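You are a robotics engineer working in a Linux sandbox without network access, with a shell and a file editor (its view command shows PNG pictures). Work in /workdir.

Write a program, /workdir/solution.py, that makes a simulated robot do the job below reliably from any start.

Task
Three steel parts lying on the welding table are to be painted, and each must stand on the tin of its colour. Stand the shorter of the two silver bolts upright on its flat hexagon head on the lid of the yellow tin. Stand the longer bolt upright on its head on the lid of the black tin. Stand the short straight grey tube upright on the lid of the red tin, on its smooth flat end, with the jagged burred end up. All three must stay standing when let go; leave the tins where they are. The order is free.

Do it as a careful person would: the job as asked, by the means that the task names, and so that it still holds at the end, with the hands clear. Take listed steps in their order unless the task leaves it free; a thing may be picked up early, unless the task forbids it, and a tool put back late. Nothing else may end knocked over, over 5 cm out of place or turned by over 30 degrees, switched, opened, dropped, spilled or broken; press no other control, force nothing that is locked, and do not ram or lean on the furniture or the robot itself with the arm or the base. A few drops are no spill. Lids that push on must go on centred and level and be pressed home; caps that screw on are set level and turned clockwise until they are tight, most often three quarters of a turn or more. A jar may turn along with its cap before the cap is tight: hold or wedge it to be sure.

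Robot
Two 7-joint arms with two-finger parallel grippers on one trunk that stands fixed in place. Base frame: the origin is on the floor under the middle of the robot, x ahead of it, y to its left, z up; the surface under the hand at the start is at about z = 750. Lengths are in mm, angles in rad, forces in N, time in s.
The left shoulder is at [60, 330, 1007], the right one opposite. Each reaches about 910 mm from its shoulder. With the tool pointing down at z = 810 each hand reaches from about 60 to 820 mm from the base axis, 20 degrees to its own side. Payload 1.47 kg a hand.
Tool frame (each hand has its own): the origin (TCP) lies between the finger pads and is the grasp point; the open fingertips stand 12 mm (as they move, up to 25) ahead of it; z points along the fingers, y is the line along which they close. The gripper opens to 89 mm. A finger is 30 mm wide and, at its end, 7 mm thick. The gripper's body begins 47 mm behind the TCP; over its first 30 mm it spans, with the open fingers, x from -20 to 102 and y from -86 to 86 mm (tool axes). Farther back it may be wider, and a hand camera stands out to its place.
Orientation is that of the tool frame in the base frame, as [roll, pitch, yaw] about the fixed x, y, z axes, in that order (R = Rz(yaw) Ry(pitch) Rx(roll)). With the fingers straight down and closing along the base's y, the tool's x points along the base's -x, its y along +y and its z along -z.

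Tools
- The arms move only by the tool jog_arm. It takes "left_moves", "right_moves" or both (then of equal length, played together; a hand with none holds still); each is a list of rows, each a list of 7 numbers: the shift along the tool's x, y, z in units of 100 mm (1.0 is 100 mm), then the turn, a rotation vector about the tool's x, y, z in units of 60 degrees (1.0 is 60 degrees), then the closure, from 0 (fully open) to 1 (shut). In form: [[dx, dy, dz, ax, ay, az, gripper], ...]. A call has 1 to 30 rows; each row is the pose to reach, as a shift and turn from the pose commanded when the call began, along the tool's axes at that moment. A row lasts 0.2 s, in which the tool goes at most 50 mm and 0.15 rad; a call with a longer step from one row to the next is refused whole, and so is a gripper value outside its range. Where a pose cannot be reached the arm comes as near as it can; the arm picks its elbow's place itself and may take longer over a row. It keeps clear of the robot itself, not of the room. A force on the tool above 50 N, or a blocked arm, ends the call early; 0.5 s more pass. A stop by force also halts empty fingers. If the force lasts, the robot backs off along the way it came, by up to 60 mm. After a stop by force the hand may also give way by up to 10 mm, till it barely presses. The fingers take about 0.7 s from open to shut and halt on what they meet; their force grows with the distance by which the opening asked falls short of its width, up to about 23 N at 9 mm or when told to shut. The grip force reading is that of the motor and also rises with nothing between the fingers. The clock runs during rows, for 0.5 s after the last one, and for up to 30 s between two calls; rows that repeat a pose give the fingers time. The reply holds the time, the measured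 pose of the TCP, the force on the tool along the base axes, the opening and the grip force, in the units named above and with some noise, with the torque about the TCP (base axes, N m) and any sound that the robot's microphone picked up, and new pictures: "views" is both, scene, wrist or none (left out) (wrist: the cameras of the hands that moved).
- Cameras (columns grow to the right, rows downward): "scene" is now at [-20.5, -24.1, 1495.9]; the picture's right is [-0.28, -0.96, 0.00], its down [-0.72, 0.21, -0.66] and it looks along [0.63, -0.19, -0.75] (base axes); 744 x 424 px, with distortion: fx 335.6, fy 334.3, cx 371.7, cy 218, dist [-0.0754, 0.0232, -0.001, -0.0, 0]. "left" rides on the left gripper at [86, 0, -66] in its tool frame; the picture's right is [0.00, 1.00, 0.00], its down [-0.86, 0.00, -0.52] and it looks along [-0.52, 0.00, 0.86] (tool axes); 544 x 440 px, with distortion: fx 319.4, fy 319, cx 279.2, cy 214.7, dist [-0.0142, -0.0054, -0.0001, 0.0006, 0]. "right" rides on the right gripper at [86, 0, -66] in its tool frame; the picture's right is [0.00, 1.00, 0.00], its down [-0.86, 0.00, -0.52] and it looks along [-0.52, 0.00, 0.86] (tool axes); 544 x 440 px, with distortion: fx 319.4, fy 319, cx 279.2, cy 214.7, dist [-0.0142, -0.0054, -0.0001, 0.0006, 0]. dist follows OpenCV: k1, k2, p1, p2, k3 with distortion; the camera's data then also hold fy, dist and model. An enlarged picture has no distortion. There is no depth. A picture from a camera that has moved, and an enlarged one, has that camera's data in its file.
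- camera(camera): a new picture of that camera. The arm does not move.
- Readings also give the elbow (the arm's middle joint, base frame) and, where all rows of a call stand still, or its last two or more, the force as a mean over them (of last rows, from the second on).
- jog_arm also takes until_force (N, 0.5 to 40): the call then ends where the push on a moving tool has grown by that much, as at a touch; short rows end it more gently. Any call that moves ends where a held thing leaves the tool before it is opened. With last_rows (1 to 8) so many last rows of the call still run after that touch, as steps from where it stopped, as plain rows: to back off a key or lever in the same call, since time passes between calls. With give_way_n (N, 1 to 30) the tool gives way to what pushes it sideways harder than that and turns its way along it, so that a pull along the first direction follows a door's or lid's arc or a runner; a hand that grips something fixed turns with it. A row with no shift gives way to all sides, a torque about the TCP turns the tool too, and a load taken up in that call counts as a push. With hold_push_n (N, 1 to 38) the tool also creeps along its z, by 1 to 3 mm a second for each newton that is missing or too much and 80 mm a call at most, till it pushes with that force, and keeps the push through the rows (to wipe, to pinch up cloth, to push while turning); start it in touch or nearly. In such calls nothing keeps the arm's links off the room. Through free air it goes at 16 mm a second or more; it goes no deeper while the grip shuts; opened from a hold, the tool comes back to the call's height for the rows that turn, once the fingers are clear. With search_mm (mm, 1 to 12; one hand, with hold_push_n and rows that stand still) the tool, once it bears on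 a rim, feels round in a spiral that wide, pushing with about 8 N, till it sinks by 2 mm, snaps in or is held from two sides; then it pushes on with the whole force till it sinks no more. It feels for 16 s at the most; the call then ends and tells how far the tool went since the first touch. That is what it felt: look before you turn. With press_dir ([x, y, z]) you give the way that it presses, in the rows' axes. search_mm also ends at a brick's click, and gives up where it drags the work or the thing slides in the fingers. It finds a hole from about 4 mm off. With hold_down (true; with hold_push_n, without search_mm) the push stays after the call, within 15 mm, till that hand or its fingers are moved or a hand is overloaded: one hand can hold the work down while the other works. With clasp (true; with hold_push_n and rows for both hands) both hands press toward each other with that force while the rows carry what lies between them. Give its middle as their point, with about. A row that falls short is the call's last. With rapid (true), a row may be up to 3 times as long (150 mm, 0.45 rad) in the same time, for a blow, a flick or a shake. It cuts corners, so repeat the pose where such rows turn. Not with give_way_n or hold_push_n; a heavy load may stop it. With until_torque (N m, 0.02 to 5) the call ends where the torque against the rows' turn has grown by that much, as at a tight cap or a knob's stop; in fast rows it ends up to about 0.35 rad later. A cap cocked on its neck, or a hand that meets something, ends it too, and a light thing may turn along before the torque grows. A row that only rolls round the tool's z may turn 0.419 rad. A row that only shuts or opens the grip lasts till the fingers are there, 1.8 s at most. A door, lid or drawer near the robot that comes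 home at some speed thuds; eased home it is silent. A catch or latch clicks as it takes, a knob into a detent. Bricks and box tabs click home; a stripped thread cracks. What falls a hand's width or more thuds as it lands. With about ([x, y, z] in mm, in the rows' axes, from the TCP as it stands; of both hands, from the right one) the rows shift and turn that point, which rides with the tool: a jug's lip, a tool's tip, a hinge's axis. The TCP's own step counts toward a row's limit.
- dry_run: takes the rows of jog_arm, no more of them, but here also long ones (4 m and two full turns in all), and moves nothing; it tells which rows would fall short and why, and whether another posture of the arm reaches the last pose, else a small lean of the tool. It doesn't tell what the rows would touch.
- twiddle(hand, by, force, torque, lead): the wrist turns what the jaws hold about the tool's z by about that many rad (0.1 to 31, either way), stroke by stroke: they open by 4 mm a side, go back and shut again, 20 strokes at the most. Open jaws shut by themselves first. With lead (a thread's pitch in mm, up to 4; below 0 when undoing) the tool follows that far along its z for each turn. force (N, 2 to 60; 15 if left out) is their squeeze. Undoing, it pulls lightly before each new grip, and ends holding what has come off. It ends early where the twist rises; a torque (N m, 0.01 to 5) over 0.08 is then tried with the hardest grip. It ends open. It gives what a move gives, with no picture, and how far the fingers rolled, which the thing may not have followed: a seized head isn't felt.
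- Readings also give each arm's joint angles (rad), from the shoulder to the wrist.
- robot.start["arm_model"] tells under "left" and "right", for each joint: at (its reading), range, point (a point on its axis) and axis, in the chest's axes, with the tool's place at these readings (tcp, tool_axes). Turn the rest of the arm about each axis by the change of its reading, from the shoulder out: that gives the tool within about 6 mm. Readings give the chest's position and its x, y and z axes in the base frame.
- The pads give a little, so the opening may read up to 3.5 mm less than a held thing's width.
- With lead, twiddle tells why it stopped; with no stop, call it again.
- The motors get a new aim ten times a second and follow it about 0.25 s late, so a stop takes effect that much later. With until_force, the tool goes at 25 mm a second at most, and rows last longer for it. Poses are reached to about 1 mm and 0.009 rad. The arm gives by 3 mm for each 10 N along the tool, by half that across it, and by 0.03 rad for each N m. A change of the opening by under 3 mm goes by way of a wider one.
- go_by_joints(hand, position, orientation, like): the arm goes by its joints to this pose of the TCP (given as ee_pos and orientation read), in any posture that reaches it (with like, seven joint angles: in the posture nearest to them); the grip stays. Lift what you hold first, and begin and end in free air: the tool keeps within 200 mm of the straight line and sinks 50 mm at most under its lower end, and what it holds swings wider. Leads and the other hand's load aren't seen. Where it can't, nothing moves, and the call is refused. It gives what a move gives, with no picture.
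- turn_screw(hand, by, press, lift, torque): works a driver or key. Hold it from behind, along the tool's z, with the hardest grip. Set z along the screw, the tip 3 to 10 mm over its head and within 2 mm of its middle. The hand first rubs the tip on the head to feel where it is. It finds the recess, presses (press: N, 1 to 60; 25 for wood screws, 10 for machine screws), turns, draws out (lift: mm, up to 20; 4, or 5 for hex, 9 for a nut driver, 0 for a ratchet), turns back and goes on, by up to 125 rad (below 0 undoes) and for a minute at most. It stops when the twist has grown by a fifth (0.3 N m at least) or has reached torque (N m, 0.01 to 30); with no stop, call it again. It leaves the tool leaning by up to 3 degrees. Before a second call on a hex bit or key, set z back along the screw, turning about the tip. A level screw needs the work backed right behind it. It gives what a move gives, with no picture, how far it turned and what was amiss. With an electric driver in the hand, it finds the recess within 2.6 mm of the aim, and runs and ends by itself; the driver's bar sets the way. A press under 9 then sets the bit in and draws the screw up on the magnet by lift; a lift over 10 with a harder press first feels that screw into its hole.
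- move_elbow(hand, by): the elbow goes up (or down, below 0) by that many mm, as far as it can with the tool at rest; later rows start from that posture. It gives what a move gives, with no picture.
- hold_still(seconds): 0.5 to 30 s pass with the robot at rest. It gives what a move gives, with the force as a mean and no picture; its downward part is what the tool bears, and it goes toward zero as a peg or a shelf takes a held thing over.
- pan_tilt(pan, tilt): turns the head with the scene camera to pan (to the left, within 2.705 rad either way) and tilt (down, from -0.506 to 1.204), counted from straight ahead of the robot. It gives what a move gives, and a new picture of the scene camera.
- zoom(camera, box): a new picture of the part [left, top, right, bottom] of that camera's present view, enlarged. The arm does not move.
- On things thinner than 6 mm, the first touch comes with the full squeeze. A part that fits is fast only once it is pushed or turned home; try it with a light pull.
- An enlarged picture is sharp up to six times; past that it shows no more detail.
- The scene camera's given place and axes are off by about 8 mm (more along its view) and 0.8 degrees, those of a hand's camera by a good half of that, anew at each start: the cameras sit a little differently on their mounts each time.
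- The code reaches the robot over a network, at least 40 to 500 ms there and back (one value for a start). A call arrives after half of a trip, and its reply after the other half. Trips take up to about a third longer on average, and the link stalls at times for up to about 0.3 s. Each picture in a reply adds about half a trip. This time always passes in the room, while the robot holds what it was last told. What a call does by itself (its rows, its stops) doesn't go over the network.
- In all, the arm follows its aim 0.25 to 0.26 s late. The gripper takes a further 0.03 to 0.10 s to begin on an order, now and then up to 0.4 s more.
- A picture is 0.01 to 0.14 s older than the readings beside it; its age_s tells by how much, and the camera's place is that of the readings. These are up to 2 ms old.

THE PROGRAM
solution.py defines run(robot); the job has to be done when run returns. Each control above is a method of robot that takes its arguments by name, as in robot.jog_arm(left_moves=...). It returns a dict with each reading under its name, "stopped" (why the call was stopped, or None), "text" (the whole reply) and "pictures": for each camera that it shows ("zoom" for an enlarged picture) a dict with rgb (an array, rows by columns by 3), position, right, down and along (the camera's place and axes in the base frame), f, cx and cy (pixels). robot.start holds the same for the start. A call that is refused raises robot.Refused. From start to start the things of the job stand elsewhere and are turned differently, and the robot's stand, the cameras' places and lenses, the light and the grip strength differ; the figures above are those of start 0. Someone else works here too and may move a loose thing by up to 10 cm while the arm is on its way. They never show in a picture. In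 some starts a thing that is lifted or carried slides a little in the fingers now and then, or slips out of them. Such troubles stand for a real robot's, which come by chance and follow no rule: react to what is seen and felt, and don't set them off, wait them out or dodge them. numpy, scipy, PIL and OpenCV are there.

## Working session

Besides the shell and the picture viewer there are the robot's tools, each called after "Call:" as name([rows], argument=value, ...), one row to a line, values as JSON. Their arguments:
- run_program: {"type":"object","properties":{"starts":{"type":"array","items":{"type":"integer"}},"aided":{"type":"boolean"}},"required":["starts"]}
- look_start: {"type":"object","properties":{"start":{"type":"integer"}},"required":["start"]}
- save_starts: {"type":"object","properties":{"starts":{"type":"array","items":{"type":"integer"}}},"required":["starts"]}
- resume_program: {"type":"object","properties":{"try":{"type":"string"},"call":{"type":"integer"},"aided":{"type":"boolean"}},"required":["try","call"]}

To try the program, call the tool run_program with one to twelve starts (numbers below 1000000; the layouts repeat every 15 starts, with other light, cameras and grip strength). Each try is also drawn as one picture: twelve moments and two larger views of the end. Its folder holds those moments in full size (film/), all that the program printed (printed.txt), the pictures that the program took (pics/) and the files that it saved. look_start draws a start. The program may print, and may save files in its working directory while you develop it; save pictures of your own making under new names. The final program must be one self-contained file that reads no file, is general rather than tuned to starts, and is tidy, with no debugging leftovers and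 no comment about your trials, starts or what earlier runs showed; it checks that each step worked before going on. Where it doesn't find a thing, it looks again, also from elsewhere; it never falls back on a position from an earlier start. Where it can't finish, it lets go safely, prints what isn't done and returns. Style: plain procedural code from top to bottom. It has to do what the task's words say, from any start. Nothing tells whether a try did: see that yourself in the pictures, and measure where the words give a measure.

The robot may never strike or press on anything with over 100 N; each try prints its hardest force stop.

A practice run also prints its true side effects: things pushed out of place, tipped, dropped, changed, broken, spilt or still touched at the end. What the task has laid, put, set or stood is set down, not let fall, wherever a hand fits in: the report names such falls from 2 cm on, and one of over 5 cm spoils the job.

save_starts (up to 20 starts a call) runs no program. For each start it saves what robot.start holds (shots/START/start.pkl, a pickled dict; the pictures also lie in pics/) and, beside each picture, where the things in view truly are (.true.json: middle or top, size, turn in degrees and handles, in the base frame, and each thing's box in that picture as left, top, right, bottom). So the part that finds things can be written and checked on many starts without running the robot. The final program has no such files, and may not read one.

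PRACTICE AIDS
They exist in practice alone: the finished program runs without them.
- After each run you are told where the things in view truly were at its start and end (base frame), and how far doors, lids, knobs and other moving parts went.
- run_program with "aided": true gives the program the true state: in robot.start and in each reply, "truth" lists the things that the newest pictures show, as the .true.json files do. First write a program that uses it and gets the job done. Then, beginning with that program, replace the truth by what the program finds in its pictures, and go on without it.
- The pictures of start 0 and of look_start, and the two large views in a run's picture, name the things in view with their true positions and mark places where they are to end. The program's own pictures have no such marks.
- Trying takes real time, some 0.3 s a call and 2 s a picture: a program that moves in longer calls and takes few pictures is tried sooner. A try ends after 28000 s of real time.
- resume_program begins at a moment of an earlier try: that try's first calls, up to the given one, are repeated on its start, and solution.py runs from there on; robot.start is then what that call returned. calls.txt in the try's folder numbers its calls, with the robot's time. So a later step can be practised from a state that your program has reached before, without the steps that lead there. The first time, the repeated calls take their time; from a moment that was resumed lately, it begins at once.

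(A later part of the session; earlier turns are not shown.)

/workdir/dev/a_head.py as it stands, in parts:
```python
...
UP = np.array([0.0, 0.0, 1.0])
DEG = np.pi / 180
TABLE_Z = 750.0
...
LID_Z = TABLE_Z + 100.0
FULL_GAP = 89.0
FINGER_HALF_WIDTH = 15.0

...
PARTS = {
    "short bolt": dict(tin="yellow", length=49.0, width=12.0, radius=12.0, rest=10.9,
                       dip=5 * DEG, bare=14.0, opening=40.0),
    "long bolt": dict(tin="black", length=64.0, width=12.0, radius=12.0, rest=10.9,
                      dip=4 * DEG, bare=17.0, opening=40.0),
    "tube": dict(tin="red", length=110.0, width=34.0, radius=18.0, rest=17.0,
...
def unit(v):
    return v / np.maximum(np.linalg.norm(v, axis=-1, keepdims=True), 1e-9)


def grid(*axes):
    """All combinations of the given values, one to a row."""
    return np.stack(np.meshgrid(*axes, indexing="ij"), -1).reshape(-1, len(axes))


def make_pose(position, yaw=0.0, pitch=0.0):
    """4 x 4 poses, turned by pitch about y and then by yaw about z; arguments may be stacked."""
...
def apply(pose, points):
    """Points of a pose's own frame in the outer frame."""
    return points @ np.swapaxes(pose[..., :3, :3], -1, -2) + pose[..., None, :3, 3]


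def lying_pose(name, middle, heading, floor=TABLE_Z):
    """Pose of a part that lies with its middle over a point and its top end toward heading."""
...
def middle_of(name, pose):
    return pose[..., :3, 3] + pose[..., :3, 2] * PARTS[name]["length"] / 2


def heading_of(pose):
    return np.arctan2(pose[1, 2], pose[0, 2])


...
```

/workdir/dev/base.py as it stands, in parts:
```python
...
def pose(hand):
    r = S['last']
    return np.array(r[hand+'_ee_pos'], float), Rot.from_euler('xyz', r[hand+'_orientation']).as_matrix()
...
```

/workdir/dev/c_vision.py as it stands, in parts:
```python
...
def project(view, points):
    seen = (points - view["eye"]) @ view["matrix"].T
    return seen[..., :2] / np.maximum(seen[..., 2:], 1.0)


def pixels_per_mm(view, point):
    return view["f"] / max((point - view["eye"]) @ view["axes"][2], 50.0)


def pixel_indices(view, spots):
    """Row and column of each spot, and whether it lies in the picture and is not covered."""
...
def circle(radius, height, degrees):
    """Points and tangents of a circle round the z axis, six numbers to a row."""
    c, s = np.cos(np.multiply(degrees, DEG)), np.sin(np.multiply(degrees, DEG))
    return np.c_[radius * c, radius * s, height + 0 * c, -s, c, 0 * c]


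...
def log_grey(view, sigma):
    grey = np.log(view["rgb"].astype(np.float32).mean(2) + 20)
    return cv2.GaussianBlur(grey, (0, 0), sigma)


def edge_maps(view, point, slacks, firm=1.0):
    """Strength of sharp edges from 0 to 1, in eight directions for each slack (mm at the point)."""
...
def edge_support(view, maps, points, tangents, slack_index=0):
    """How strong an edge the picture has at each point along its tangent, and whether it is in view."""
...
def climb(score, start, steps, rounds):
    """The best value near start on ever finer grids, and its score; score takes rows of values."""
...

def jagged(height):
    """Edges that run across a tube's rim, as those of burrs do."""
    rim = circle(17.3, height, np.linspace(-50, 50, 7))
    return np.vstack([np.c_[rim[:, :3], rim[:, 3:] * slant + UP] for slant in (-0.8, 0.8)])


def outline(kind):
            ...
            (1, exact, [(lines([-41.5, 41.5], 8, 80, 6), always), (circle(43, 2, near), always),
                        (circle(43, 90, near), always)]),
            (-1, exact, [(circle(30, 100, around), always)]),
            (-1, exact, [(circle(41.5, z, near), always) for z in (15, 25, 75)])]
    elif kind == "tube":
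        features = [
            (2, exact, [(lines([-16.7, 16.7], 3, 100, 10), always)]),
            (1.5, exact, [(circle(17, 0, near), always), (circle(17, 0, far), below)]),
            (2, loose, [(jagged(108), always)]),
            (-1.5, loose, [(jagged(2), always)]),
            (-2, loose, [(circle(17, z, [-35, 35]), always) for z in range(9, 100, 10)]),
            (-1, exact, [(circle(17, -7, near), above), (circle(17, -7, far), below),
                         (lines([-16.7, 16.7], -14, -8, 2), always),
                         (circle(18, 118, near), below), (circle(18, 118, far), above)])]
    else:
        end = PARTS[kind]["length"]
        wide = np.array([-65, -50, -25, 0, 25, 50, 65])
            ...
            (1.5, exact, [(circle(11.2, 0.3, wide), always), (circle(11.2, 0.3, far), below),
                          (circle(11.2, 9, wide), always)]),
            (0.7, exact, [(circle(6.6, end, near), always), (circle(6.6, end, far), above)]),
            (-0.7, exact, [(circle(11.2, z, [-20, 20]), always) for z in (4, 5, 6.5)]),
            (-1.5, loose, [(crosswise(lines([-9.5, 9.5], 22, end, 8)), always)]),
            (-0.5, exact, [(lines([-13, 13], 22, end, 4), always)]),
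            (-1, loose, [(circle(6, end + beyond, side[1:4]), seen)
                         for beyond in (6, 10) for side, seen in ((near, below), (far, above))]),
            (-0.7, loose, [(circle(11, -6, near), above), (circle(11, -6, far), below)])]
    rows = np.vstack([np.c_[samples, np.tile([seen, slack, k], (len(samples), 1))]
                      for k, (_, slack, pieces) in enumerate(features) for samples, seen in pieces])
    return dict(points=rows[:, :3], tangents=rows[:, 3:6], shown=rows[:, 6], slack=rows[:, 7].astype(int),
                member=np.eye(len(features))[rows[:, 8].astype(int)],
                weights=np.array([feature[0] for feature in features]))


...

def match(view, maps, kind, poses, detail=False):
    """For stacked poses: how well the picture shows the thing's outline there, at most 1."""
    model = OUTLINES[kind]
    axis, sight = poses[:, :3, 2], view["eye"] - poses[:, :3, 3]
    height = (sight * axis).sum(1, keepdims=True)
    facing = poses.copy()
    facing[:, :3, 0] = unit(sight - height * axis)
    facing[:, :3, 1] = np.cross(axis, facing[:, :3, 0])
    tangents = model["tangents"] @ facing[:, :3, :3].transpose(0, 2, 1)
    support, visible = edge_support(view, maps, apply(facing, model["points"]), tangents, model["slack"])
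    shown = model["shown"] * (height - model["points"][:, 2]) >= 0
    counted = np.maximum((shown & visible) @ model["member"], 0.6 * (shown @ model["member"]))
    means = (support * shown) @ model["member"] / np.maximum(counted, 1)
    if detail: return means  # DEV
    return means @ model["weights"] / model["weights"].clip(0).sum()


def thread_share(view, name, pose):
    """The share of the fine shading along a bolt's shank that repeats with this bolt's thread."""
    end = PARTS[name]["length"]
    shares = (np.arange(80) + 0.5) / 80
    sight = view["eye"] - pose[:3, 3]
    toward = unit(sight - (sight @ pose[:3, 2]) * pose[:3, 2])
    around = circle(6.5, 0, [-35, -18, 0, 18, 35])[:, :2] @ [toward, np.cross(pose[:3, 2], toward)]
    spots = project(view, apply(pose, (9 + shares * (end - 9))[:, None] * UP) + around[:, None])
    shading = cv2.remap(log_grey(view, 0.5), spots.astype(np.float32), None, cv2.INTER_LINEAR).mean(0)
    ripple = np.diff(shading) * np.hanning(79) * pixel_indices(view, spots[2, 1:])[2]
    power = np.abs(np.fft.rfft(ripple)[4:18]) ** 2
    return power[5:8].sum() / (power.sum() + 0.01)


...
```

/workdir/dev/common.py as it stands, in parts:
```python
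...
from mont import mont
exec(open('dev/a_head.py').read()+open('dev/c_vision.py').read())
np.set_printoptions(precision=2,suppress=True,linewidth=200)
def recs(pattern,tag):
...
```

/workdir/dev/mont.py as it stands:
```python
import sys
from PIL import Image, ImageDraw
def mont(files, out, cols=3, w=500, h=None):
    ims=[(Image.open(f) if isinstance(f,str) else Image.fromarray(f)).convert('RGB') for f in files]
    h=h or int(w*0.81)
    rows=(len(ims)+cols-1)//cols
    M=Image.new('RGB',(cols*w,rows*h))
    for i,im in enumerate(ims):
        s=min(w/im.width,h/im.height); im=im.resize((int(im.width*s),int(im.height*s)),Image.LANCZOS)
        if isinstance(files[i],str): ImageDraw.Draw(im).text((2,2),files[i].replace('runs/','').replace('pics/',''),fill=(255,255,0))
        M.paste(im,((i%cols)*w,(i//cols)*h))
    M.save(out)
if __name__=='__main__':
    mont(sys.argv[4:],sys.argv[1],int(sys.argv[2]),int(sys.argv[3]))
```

```bash
cd /workdir; python3 - <<'EOF'
s=open('dev/c_vision.py').read()
i=s.index('def thread_share')
s=s[:i]+'''def thread_share(view, grey, name, poses):
    """For stacked poses: the share of the shading along a bolt's shank that repeats with its thread."""
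    along = np.linspace(HEAD_HEIGHT, PARTS[name]["length"], 4 * THREAD_TURNS + 1)
    points = np.vstack([circle(6.5, along, np.full(len(along), angle))[:, :3] for angle in (-20, 20)])
    spots = project(view, apply(facing(view, poses), points)).astype(np.float32)
    shading = cv2.remap(grey, spots, None, cv2.INTER_LINEAR).reshape(len(poses), 2, -1).mean(1)
    ripple = np.diff(shading) * pixel_indices(view, spots[:, 1:len(along)])[2]
    power = np.abs(np.fft.rfft(ripple * np.hanning(len(along) + 1)[1:-1] ** 0.5)) ** 2
    return power[:, THREAD_TURNS] / (power[:, 3:19].sum(1) + 0.05)


def resting_poses(kind, upright, floor, values):
    """Poses for rows of x, y and, for a thing that lies, its heading."""
    if upright:
        return make_pose(np.c_[values[:, :2], np.full(len(values), floor)])
    return lying_pose(kind, values[:, :2], values[:, 2], floor)


def matching_maps(view, focus):
    """Edge maps for a rough and for a fine fit of things near a point."""
    sharp, near, loose = np.split(edge_maps(view, focus, [0.3, 0.9, 2.0]), 3)
    return np.vstack([loose, loose]), np.vstack([0.5 * sharp + 0.35 * near + 0.15 * loose, loose])


def spot_things(view, kind, upright, floor, centre, reach, count):
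    """The best few fits (quality, pose) of a thing that rests within reach of a point."""
    places = centre + grid(*[np.arange(-reach, reach + 1, 4.0)] * 2)
    level = floor + (100 if kind == "tin" else 8)
    focus = np.r_[centre, level]
    rough, fine = matching_maps(view, focus)
    global FINE; FINE = fine  # DEV
    scale = pixels_per_mm(view, focus)
    grey = log_grey(view, max(0.4, 0.5 * scale))
    if reach > 60:
        rows, columns, visible = pixel_indices(view, project(view, np.c_[places, np.full(len(places), level)]))
        size = 1 + int(scale * {"tin": 90, "tube": 45}.get(kind, 14))
        places = places[cv2.blur(rough.max(0), (size, size))[rows, columns] * visible > 0.12]
    trials = places
    if not upright:
        headings = np.arange(0, 360, 7.5 if kind == "tube" else 10) * DEG
        trials = np.c_[np.repeat(places, len(headings), 0), np.tile(headings, len(places))]

    def shape(values, maps):
        return match(view, maps, kind, resting_poses(kind, upright, floor, values))

    def thread(values):
        return thread_share(view, grey, kind, resting_poses(kind, upright, floor, values))

    def for_all(score):
        return np.concatenate([score(trials[k:k + 500]) for k in range(0, len(trials), 500)] + [[]])

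    threaded = kind.endswith("bolt")
    bonus = 0.0
    if threaded:
        bonus = for_all(thread)
        likely = np.argsort(-bonus)[:4000]
        trials, bonus = trials[likely], 0.5 * np.minimum(bonus[likely], 0.6)
    scores = for_all(lambda values: shape(values, rough)) + bonus
    fits = []
    while len(fits) < count and len(trials):
        first = trials[np.argmax(scores)]
        values, quality = climb(lambda values: shape(values, fine), first, [1.5, 1.5, 3 * DEG][:len(first)], 5)
        if threaded:
            quality *= min(1.0, thread(values[None])[0] / 0.45)
        fits.append((quality, resting_poses(kind, upright, floor, values[None])[0]))
        apart = np.linalg.norm(trials[:, :2] - first[:2], axis=1) > (60 if kind == "tin" else 14)
        other = apart | (np.cos(trials - first)[:, 2:] < 0).any(1)
        trials, scores = trials[other], scores[other]
    return sorted(fits, key=lambda fit: -fit[0])


def spot_held(view, name, pose, pivot):
    """How a held part sits off its expected pose: (quality, [slide, tilt about the pivot, sag])."""
    rough, fine = matching_maps(view, pose[:3, 3])

    def score(values, maps):
        doubt = (values / [200, 300 * DEG, 25]) ** 2
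        return match(view, maps, name, pose @ slip_pose(values, pivot)) - doubt.sum(1)

    trials = grid(np.arange(-33, 22, 3), np.arange(-28, 29, 4) * DEG, [-4, 0, 4])
    values, quality = climb(lambda values: score(values, fine), trials[np.argmax(score(trials, rough + fine))],
                            [1.5, 3 * DEG, 2.0], 5)
    return quality, values


def slip_pose(values, pivot):
    slide, tilt, sag = np.moveaxis(values, -1, 0)
    return make_pose(np.stack([sag, 0 * sag, pivot + 0 * sag], -1), 0.0, tilt) @ make_pose((slide - pivot)[..., None] * UP)


def tin_colour(view, place):
    """The paint colour on the side of a tin, or None if the picture doesn't tell."""
    wall = np.vstack([circle(41.5, z, np.linspace(-65, 65, 14))[:, :3] for z in range(15, 80, 8)])
    rows, columns, visible = pixel_indices(view, project(view, apply(facing(view, make_pose([[*place, TABLE_Z]])), wall)[0]))
    if visible.mean() < 0.3 or np.linalg.norm(view["eye"][:2] - place) < 90:
        return None
    paint = np.median(view["rgb"][rows[visible], columns[visible]], 0)
    red, green, blue = paint / np.median(view["rgb"][view["open"] > 0], 0)
    global RGB; RGB = np.array([red, green, blue])  # DEV
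    if green > 1.8 * blue and red > 1.8 * blue:
        return "yellow"
    if red > 1.5 * green and red > 1.5 * blue:
        return "red"
    return "black" if max(red, green, blue) < 0.72 else None
'''
s=s.replace('''def match(view, maps, kind, poses, detail=False):''','''def facing(view, poses):
    """The stacked poses, each turned about its own z so that its x faces the camera."""
    axis, turned = poses[:, :3, 2], poses.copy()
    turned[:, :3, 1] = unit(np.cross(axis, view["eye"] - poses[:, :3, 3]))
    turned[:, :3, 0] = np.cross(turned[:, :3, 1], axis)
    return turned


def match(view, maps, kind, poses, detail=False):''')
i=s.index('    axis, sight = poses[:, :3, 2], view'); j=s.index('    shown = model["shown"]')
s=s[:i]+'''    poses = facing(view, poses)
    height = ((view["eye"] - poses[:, :3, 3]) * poses[:, :3, 2]).sum(1, keepdims=True)
    tangents = model["tangents"] @ poses[:, :3, :3].transpose(0, 2, 1)
    support, visible = edge_support(view, maps, apply(poses, model["points"]), tangents, model["slack"])
'''+s[j:]
s=s.replace('def jagged(height):','def jagged(height, side=0):').replace("circle(17.3, height, np.linspace(-50, 50, 7))","circle(17.3, height, side + np.linspace(-50, 50, 7))")
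s=s.replace("(2, loose, [(jagged(108), always)]),","(2, loose, [(jagged(108), always), (jagged(108, 180), above)]),")
s=s.replace("(-0.7, loose, [(circle(11, -6, near), above), (circle(11, -6, far), below)])]","(-0.7, loose, [(circle(12, -9, near[1:4]), above), (circle(12, -9, far[1:4]), below)])]")
open('dev/c_vision.py','w').write(s)
s=open('dev/a_head.py').read()
s=s.replace("FULL_GAP = 89.0\n","HEAD_HEIGHT = 9.0\nTHREAD_TURNS = 10\nFULL_GAP = 89.0\n")
open('dev/a_head.py','w').write(s)
EOF
cat > dev/t_more.py <<'EOF'
exec(open('dev/common.py').read())
for r,v in recs('00[34]*','first mid'):
  for n in PARTS:
    t0=time.time(); F=spot_things(v,n,False,750.,np.array([500,20.]),350,5)
    print(r['id'],n[:5],'%.1fs'%(time.time()-t0),[(round(float(s),2),*np.round(middle_of(n,p)[:2]).astype(int).tolist(),round(heading_of(p)/DEG)) for s,p in F[:4]],'up',round(spot_things(v,n,True,750.,np.array([500,20.]),350,3)[0][0],2))
for r,v in recs('00[34]*','^(lifted|over|down|after)'):
    k,n=r['tag'].split(' ',1); t=r['truth'][n]; out=''
    if k!='after':
        g=r['grip']; direct=-g[2,2]>0.5 and g[2,0]<0
        if not direct or r['gap']<10: continue
        p=r['tool']@np.linalg.inv(g)
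        q,val=spot_held(v,n,p,PARTS[n]['bare']+21)
        out+='held %.2f %s tilt %d'%(q,(val/[1,DEG,1]).round(1),t['tilt'])
    if not direct: continue
    if k!='lifted':
        c=np.array(r['truth'][PARTS[n]['tin']]['centre'][:2])
        q,p=spot_things(v,'tin',True,750.,c+[3,5],30,1)[0]
        out+=' tin %.2f %s'%(q,(p[:2,3]-c).round(1))
    if k=='after':
        q,p=spot_things(v,n,True,850.,c+[3,5],24,2)[0]
        out+=' stand %.2f %s'%(q,(p[:2,3]-t['centre'][:2]).round(1))
    print('\n'+r['id'][9:]+' '+n[:5] if k=='lifted' else '|',out,end=' ')
EOF
python3 dev/t_more.py
```

```text
003_start0:5 short 1.0s [(0.47, 548, -172, -1), (0.28, 538, -173, -2), (0.19, 565, -173, 8), (0.12, 677, -98, 91)] up 0.04
003_start0:5 long  1.1s [(0.66, 554, -33, -2), (0.38, 572, -34, -1), (0.37, 545, -32, 2), (0.11, 554, -163, -29)] up 0.1
003_start0:5 tube 4.1s [(0.66, 456, 146, 179), (0.5, 460, 146, -1), (0.38, 471, 146, 179), (0.36, 453, 134, 162)] up 0.22
004_start12:5 short 1.0s [(0.48, 418, -95, 1), (0.26, 435, -95, 4), (0.09, 432, -96, -150), (0.02, 413, -96, -160)] up 0.05
004_start12:5 long  1.0s [(0.58, 426, 44, -2), (0.35, 416, 44, -2), (0.29, 445, 42, 8), (0.18, 440, 44, 177)] up 0.2
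004_start12:5 tube 4.2s [(0.47, 332, 225, -1), (0.38, 331, 224, 179), (0.35, 606, -284, 25), (0.33, 638, -224, -109)] up 0.19
004_start3:5 short 1.1s [(0.5, 550, -180, 1), (0.27, 538, -183, -7), (0.21, 566, -181, 0), (0.12, 546, -181, -153)] up 0.04
004_start3:5 long  1.0s [(0.65, 556, -42, 0), (0.3, 541, -43, 5), (0.28, 574, -42, -1), (0.14, 544, -170, -22)] up 0.15
004_start3:5 tube 4.3s [(0.65, 457, 136, 180), (0.42, 461, 136, 0), (0.38, 456, 125, 170), (0.35, 473, 136, -179)] up 0.2
004_start4:5 short 1.0s [(0.43, 608, -131, 3), (0.18, 624, -131, 7), (0.11, 604, -127, 149), (0.05, 451, 182, -144)] up 0.22
004_start4:5 long  1.0s [(0.55, 614, 7, 0), (0.43, 631, 8, 0), (0.39, 604, 6, -1), (0.12, 609, 7, -177)] up 0.43
004_start4:5 tube 4.4s [(0.61, 514, 188, 180), (0.47, 518, 187, 0), (0.38, 512, 175, 169), (0.36, 320, 172, 91)] up 0.17
004_start9:5 short 1.0s [(0.56, 447, -156, -1), (0.23, 453, -155, -141), (0.16, 472, -151, -154), (0.08, 723, 339, -55)] up 0.08
004_start9:5 long  1.0s [(0.62, 451, -15, -1), (0.34, 467, -14, 2), (0.19, 455, -148, -33), (0.11, 693, 340, 4)] up 0.18
004_start9:5 tube 4.3s [(0.45, 352, 164, 1), (0.43, 657, 347, -21), (0.41, 677, 362, -37), (0.4, 353, 163, 180)] up 0.23

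0:16 short held 0.67 [-2.   1.  -5.2] tilt 95 | held 0.40 [-0.7  8.5  2.1] tilt 3 tin 0.36 [-1.2 -1.8] | held 0.47 [-3.1 -6.1  0.2] tilt 4 tin 0.27 [28.9 35.8] |  tin 0.39 [-2.5 -2.8] stand 0.29 [-2.2 -1.9] 
0:23 tube held 0.39 [-0.4 -1.9 -1.1] tilt 90 | held 0.27 [-0.7 -1.3 -0.3] tilt 0 tin 0.31 [-3.4  0.5] | held 0.26 [-17.2   8.   -0.7] tilt 0 tin 0.21 [-1.5  1.7] |  tin 0.34 [-0.2 -0. ] stand 0.41 [-4.3  1.8] 
0:42 long  held 0.63 [-0.3  5.4  1.1] tilt 94 | held 0.50 [-1.2  2.7 -0.7] tilt 1 tin 0.43 [-0.4  0.4] | held 0.48 [ 13.7 -28.2   2.4] tilt 1 tin 0.48 [-3.   2.7] |  tin 0.47 [-2.3  1.4] stand 0.33 [0.  0.6] 
12:14 long  held 0.74 [-1.5 10.6  1.3] tilt 94 
12:27 long  held 0.61 [-1.1 -0.6 -0.7] tilt 94 | held 0.41 [-1.2 12.   0.4] tilt 2 tin 0.50 [-0.5  0.8] | held 0.44 [-1.8 11.3 -1. ] tilt 2 tin 0.51 [-3.9  0.8] |  tin 0.56 [-1.1  1.2] stand 0.39 [-2.7  1.5] 
12:49 short held 0.73 [ 0.  7. -2.] tilt 95 
12:61 short held 0.70 [-0.9  2.5 -0.4] tilt 95 | held 0.39 [ -0.9 -14.   -0.9] tilt 0 tin 0.48 [-1.2  0.4] | held 0.43 [-2.3 -5.8 -2.8] tilt 0 tin 0.43 [-1.6  2. ] |  tin 0.47 [-1.1  0.5] stand 0.29 [ 0.  -0.1] 
3:16 long  held 0.65 [0.  1.3 0.7] tilt 93 | held 0.55 [-0.9  4.2 -0.4] tilt 1 tin 0.46 [-0.7  0.4] | held 0.53 [-0.7  3.7 -0.7] tilt 1 tin 0.49 [-2.9  2. ] |  tin 0.51 [-0.9  0.4] stand 0.31 [-0.9 -0.1] 
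3:30 short held 0.75 [0.4 6.5 0.2] tilt 95 | held 0.41 [ 0.2 22.5  3.7] tilt 1 tin 0.38 [-0.1  0.5] | held 0.54 [2.8 7.1 4.4] tilt 1 tin 0.46 [-3.5 -0.6] |  tin 0.45 [-0.5  0.5] stand 0.26 [4.3 0.5] 
3:37 tube held 0.40 [-1.7  1.1 -2.5] tilt 90 
3:43 tube held 0.31 [-23.   15.8   2. ] tilt 90 | held 0.21 [-25.2   2.2  -1.4] tilt 0 tin 0.42 [1.1 0.7] | held 0.25 [ -7.6 -22.5  -0.7] tilt 0 tin 0.36 [0.6 0.5] |  tin 0.43 [1.5 0.2] stand 0.51 [-15.1 -12.1] 
4:16 short held 0.67 [-1.3 -1.8 -2. ] tilt 95 | held 0.43 [-0.6 -2.8  0.4] tilt 1 tin 0.44 [-2.   1.1] | held 0.39 [-1.2 14.8 -0.4] tilt 1 tin 0.43 [-4.3  0.8] |  tin 0.45 [-1.6  0.5] stand 0.36 [-0.9  0.4] 
4:30 long  held 0.55 [-0.5  8.3  0.7] tilt 93 | held 0.43 [-1.5 -5.7  1.6] tilt 1 tin 0.37 [-0.5 -0. ] | held 0.48 [ -2.8 -12.2   0.7] tilt 1 tin 0.43 [-2.3  1. ] |  tin 0.42 [-1.1 -0.1] stand 0.27 [-0.3 -0.6] 
4:37 tube held 0.42 [-12.   7.   2.] tilt 90 | held 0.31 [-0.9  3.1  2.8] tilt 0 tin 0.44 [-0.9 -0.3] | held 0.37 [-17.4  -2.8   1.3] tilt 0 tin 0.41 [-2.4 -0.4] |  tin 0.48 [-1.5 -0.2] stand 0.51 [-0.4 -0.1] 
9:21 short held 0.69 [-1.5 18.2  0. ] tilt 90 | held 0.43 [-3.2 14.8 -0.9] tilt 5 tin 0.47 [-0.3  0.7] | held 0.39 [-1.5 18.4 -1.2] tilt 5 tin 0.38 [-0.7  0.9] |  tin 0.47 [0.5 0.1] stand 0.36 [ 0.4 -0.5] 
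9:50 long  held 0.65 [-0.3 -2.7 -0.9] tilt 94 
9:56 tube held 0.45 [-14.4   1.   -0.6] tilt 90 | held 0.38 [-9.2 13.9 -0.5] tilt 0 tin 0.42 [1.1 0.9] | held 0.34 [-9.  14.6 -1.2] tilt 1 tin 0.40 [ 1.3 -0.3] |  tin 0.46 [1.2 0.4] stand 0.44 [-17.8 -15.3] 
```

```bash
cd /workdir; ls; ls dev runs; wc -l dev/*.py; cat dev/a_head.py
```

```text
dev
pics
runs
shots
solution.py
start0
dev:
a_head.py
aided.py
b_motion.py
base.py
c_vision.py
common.py
d_plan.py
mont.py
show.py
t_cal.py
t_fing.py
t_fit.py
t_more.py
t_plan.py
t_wide.py

runs:
002_start0
003_start0
004_start12
004_start3
004_start4
004_start9
  223 dev/a_head.py
  136 dev/aided.py
  136 dev/b_motion.py
   23 dev/base.py
  328 dev/c_vision.py
   21 dev/common.py
   91 dev/d_plan.py
   14 dev/mont.py
    7 dev/show.py
   16 dev/t_cal.py
   21 dev/t_fing.py
   11 dev/t_fit.py
   22 dev/t_more.py
   28 dev/t_plan.py
    5 dev/t_wide.py
 1082 total
"""Stand two bolts and a tube upright on the lids of their paint tins."""
import itertools

import cv2
import numpy as np
from scipy.spatial.transform import Rotation

HANDS = ("left", "right")
UP = np.array([0.0, 0.0, 1.0])
DEG = np.pi / 180

TABLE_Z = 750.0
TIN_RADIUS = 43.0
LID_Z = TABLE_Z + 100.0
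HEAD_HEIGHT = 9.0
THREAD_TURNS = 10
FULL_GAP = 89.0
FINGER_HALF_WIDTH = 15.0

# A part's own frame has its origin in the middle of the face it is to stand on, z along
# its axis, and x upward while it lies. rest: height of that origin while it lies; dip: how
# far its axis then slopes down; bare: length at the foot that the fingers leave free.
PARTS = {
    "short bolt": dict(tin="yellow", length=49.0, width=12.0, radius=12.0, rest=10.9,
                       dip=5 * DEG, bare=14.0, opening=40.0),
    "long bolt": dict(tin="black", length=64.0, width=12.0, radius=12.0, rest=10.9,
                      dip=4 * DEG, bare=17.0, opening=40.0),
    "tube": dict(tin="red", length=110.0, width=34.0, radius=18.0, rest=17.0,
                 dip=0.0, bare=43.0, opening=64.0),
}


# ---------------------------------------------------------------- geometry

def unit(v):
    return v / np.maximum(np.linalg.norm(v, axis=-1, keepdims=True), 1e-9)


def grid(*axes):
    """All combinations of the given values, one to a row."""
    return np.stack(np.meshgrid(*axes, indexing="ij"), -1).reshape(-1, len(axes))


def make_pose(position, yaw=0.0, pitch=0.0):
    """4 x 4 poses, turned by pitch about y and then by yaw about z; arguments may be stacked."""
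    position = np.asarray(position, float)
    yaw, pitch, _ = np.broadcast_arrays(yaw, pitch, position[..., 0])
    cy, sy, cp, sp = np.cos(yaw), np.sin(yaw), np.cos(pitch), np.sin(pitch)
    pose = np.zeros(yaw.shape + (4, 4))
    pose[..., :3, 0] = np.stack([cy * cp, sy * cp, -sp], -1)
    pose[..., :2, 1] = np.stack([-sy, cy], -1)
    pose[..., :3, 2] = np.stack([cy * sp, sy * sp, cp], -1)
    pose[..., :3, 3] = position
    pose[..., 3, 3] = 1.0
    return pose


def shifted(pose, by):
    pose = pose.copy()
    pose[..., :3, 3] += by
    return pose


def apply(pose, points):
    """Points of a pose's own frame in the outer frame."""
    return points @ np.swapaxes(pose[..., :3, :3], -1, -2) + pose[..., None, :3, 3]


def lying_pose(name, middle, heading, floor=TABLE_Z):
    """Pose of a part that lies with its middle over a point and its top end toward heading."""
    part = PARTS[name]
    middle = np.asarray(middle, float)
    height = np.full(middle.shape[:-1] + (1,), floor + part["rest"])
    pose = make_pose(np.concatenate([middle, height], -1), heading, np.pi / 2 + part["dip"])
    pose[..., :2, 3] -= pose[..., :2, 2] * part["length"] / 2
    return pose @ make_pose([0, 0, 0], np.pi)


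def middle_of(name, pose):
    return pose[..., :3, 3] + pose[..., :3, 2] * PARTS[name]["length"] / 2


def heading_of(pose):
    return np.arctan2(pose[1, 2], pose[0, 2])


def is_upright(pose):
    return pose[2, 2] > 0.9


def fingertip_reach(gap):
    """How far the fingertips stand ahead of the TCP; they swing forward on 55 mm links."""
    return np.sqrt(55.0 ** 2 - (gap / 2 - 9.0) ** 2) - 30.0


def grip_pose(name, lean, flipped=False):
    """The tool's pose in a part's frame, with the fingers leaning toward the part's foot.

    The lower corner of the fingers just clears the surface on which the part lies.
    The hand camera is on the side of the foot, or of the top end if flipped.
    """
    part = PARTS[name]
    along = part["bare"] + FINGER_HALF_WIDTH * np.cos(lean) + 20.0 * max(0.0, -np.tan(lean))
    corner = along + FINGER_HALF_WIDTH * np.cos(lean) * np.sign(lean + part["dip"])
    depth = part["rest"] - corner * np.tan(part["dip"]) - 1.0
    tip = np.array([FINGER_HALF_WIDTH * abs(np.sin(lean)) - depth, 0.0, along])
    pose = make_pose(tip, np.pi, np.pi / 2 + lean)
    return pose @ make_pose([0, 0, -fingertip_reach(part["width"])], np.pi * flipped)


# ---------------------------------------------------------------- arm model

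def read_arm(start, hand):
    """The arm's joint axes and tool pose in the base frame, at the start's joint readings."""
    model = start["arm_model"][hand]
    chest = np.eye(4)
    chest[:3, :3], chest[:3, 3] = np.transpose(start["chest axes"]), start["chest position"]
    tool = np.eye(4)
    tool[:3, :3], tool[:3, 3] = np.transpose(model["tool_axes"]), model["tcp"]
    return dict(at=np.array(model["at"]), limits=np.array(model["range"]).T, tool=chest @ tool,
                points=apply(chest, np.array(model["point"])),
                axes=unit(np.array(model["axis"]) @ chest[:3, :3].T))


def forward(arm, joints):
    """Tool poses, joint points and joint axes for rows of joint angles."""
    chain = np.tile(np.eye(4), (len(joints), 1, 1))
    step = chain.copy()
    points, axes = [], []
    for point, axis, angles in zip(arm["points"], arm["axes"], (joints - arm["at"]).T):
        points.append(chain[:, :3, :3] @ point + chain[:, :3, 3])
        axes.append(chain[:, :3, :3] @ axis)
        step[:, :3, :3] = Rotation.from_rotvec(angles[:, None] * axis).as_matrix()
        step[:, :3, 3] = point - step[:, :3, :3] @ point
        chain = chain @ step
    return chain @ arm["tool"], np.stack(points, 1), np.stack(axes, 1)


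def settle(arm, goals, joints, free_roll=False):
    """Damped least squares toward the goals, with the elbow up and the joints off their limits."""
    low, high = arm["limits"] + [[0.12], [-0.12]]
    if free_roll:
        low[6], high[6] = -20.0, 20.0
    for turn in range(24):
        tool, points, axes = forward(arm, joints)
        twist = Rotation.from_matrix(goals[:, :3, :3] @ tool[:, :3, :3].transpose(0, 2, 1))
        error = np.c_[(goals[:, :3, 3] - tool[:, :3, 3]) / 300, twist.as_rotvec()]
        columns = np.concatenate([np.cross(axes, tool[:, None, :3, 3] - points) / 300, axes], 2)
        jacobian = columns.transpose(0, 2, 1)
        wish = 0.5 * (np.clip(joints, low + 0.2, high - 0.2) - joints)
        wish[:, 2] -= 0.3 * joints[:, 2]
        wish *= turn < 19
        rest = error[..., None] - jacobian @ wish[..., None]
        step = wish + (columns @ np.linalg.solve(jacobian @ columns + 0.002 * np.eye(6), rest))[..., 0]
        step /= np.maximum(1.0, np.abs(step).max(1, keepdims=True) / 0.4)
        joints = np.clip(joints + step, low, high)
    return joints, np.linalg.norm(error, axis=1) < 0.006


def inverse(arm, goals, seeds=None):
    """Joint angles for stacked tool poses, and whether each is reached short of full stretch."""
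    if seeds is None:
        seeds = np.tile(arm["at"] * [1, 0, 0, 0.75, 0, 1, 0], (len(goals), 1))
        wrists = goals[:, :3, 3] - 200 * goals[:, :3, 2] - arm["points"][0]
        now = forward(arm, seeds)[0][:, :3, 3] - arm["points"][0]
        swing = np.arctan2(wrists[:, 1], wrists[:, 0]) - np.arctan2(now[:, 1], now[:, 0])
        seeds[:, 0] += swing * arm["axes"][0, 2]
        tool, _, axes = forward(arm, seeds)
        have, want = tool[:, :3, 1], goals[:, :3, 1]
        seeds[:, 6] = np.arctan2((np.cross(have, want) * axes[:, 6]).sum(1), (have * want).sum(1))
        seeds = settle(arm, goals, seeds, free_roll=True)[0]
        seeds[:, 6] = (seeds[:, 6] + np.pi) % (2 * np.pi) - np.pi
    joints, reached = settle(arm, goals, seeds)
    points = forward(arm, joints)[1]
    links = np.linalg.norm(np.diff(arm["points"][[0, 3, 5]], axis=0), axis=1).sum()
    return joints, reached & (np.linalg.norm(points[:, 5] - points[:, 0], axis=1) < links - 8)


def hand_spheres(gap):
    """Spheres (x, y, z, radius) in the tool frame that cover the hand; the fingers come first."""
    tip, y = fingertip_reach(gap), gap / 2
    half = np.array([[-8, y + 3, tip - 7, 9], [8, y + 3, tip - 7, 9], [0, y + 4, tip - 24, 16],
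                     [0, y + 9, tip - 45, 18], [0, y + 18, tip - 65, 21], [0, y / 2 + 45, -70, 22],
                     [0, 25, -72, 32], [0, 20, -105, 40]])
    middle = [[0, 0, -145, 46], [0, 0, -190, 48], [0, 0, -240, 52], [88, 0, -74, 25], [62, 0, -105, 16]]
    return np.vstack([np.stack([half, half * [1, -1, 1, 1]], 1).reshape(-1, 4), middle])


def part_spheres(name):
    part = PARTS[name]
    heights = np.linspace(part["radius"] / 2, part["length"] - part["radius"] / 2, 4)
    return np.c_[heights[:, None] * UP, np.full(4, part["radius"] + 2)]


def obstacles(world, without=None):
    """Upright cylinders (x, y, radius, top) round the tins and the parts."""
    posts = [[*place, TIN_RADIUS + 1, LID_Z] for place in world["tins"].values()]
    for name, pose in world["parts"].items():
        if name != without:
            spheres = part_spheres(name)
            for (x, y, z), radius in zip(apply(pose, spheres[:, :3]), spheres[:, 3]):
                posts.append([x, y, radius + 6 * is_upright(pose), z + radius])
    return np.array(posts).reshape(-1, 4)


def gap_to_posts(centres, radii, posts):
    """Least distance from each row of spheres to the upright cylinders."""
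    aside = np.linalg.norm(centres[..., None, :2] - posts[:, :2], axis=-1) - posts[:, 2]
    above = centres[..., None, 2] - posts[:, 3]
    distance = np.hypot(np.maximum(aside, 0), np.maximum(above, 0)) - radii[:, None]
    return distance.min((-1, -2), initial=500.0)


def clearance(arm, joints, gap, posts):
    """Least distance from hand and arm to the cylinders and to low clutter on the table."""
    tool, points, _ = forward(arm, joints)
    spheres = hand_spheres(gap)
    shares = np.linspace(0, 1, 7)[:, None]
    forearm = points[:, None, 5] * (1 - shares) + points[:, None, 3] * shares
    centres = np.concatenate([apply(tool, spheres[:, :3]), forearm], 1)
    radii = np.r_[spheres[:, 3], np.linspace(55, 75, 7)]
    over_table = (centres[:, 12:, 2] - radii[12:]).min(1) - TABLE_Z
    return np.minimum(gap_to_posts(centres, radii, posts), over_table)
```

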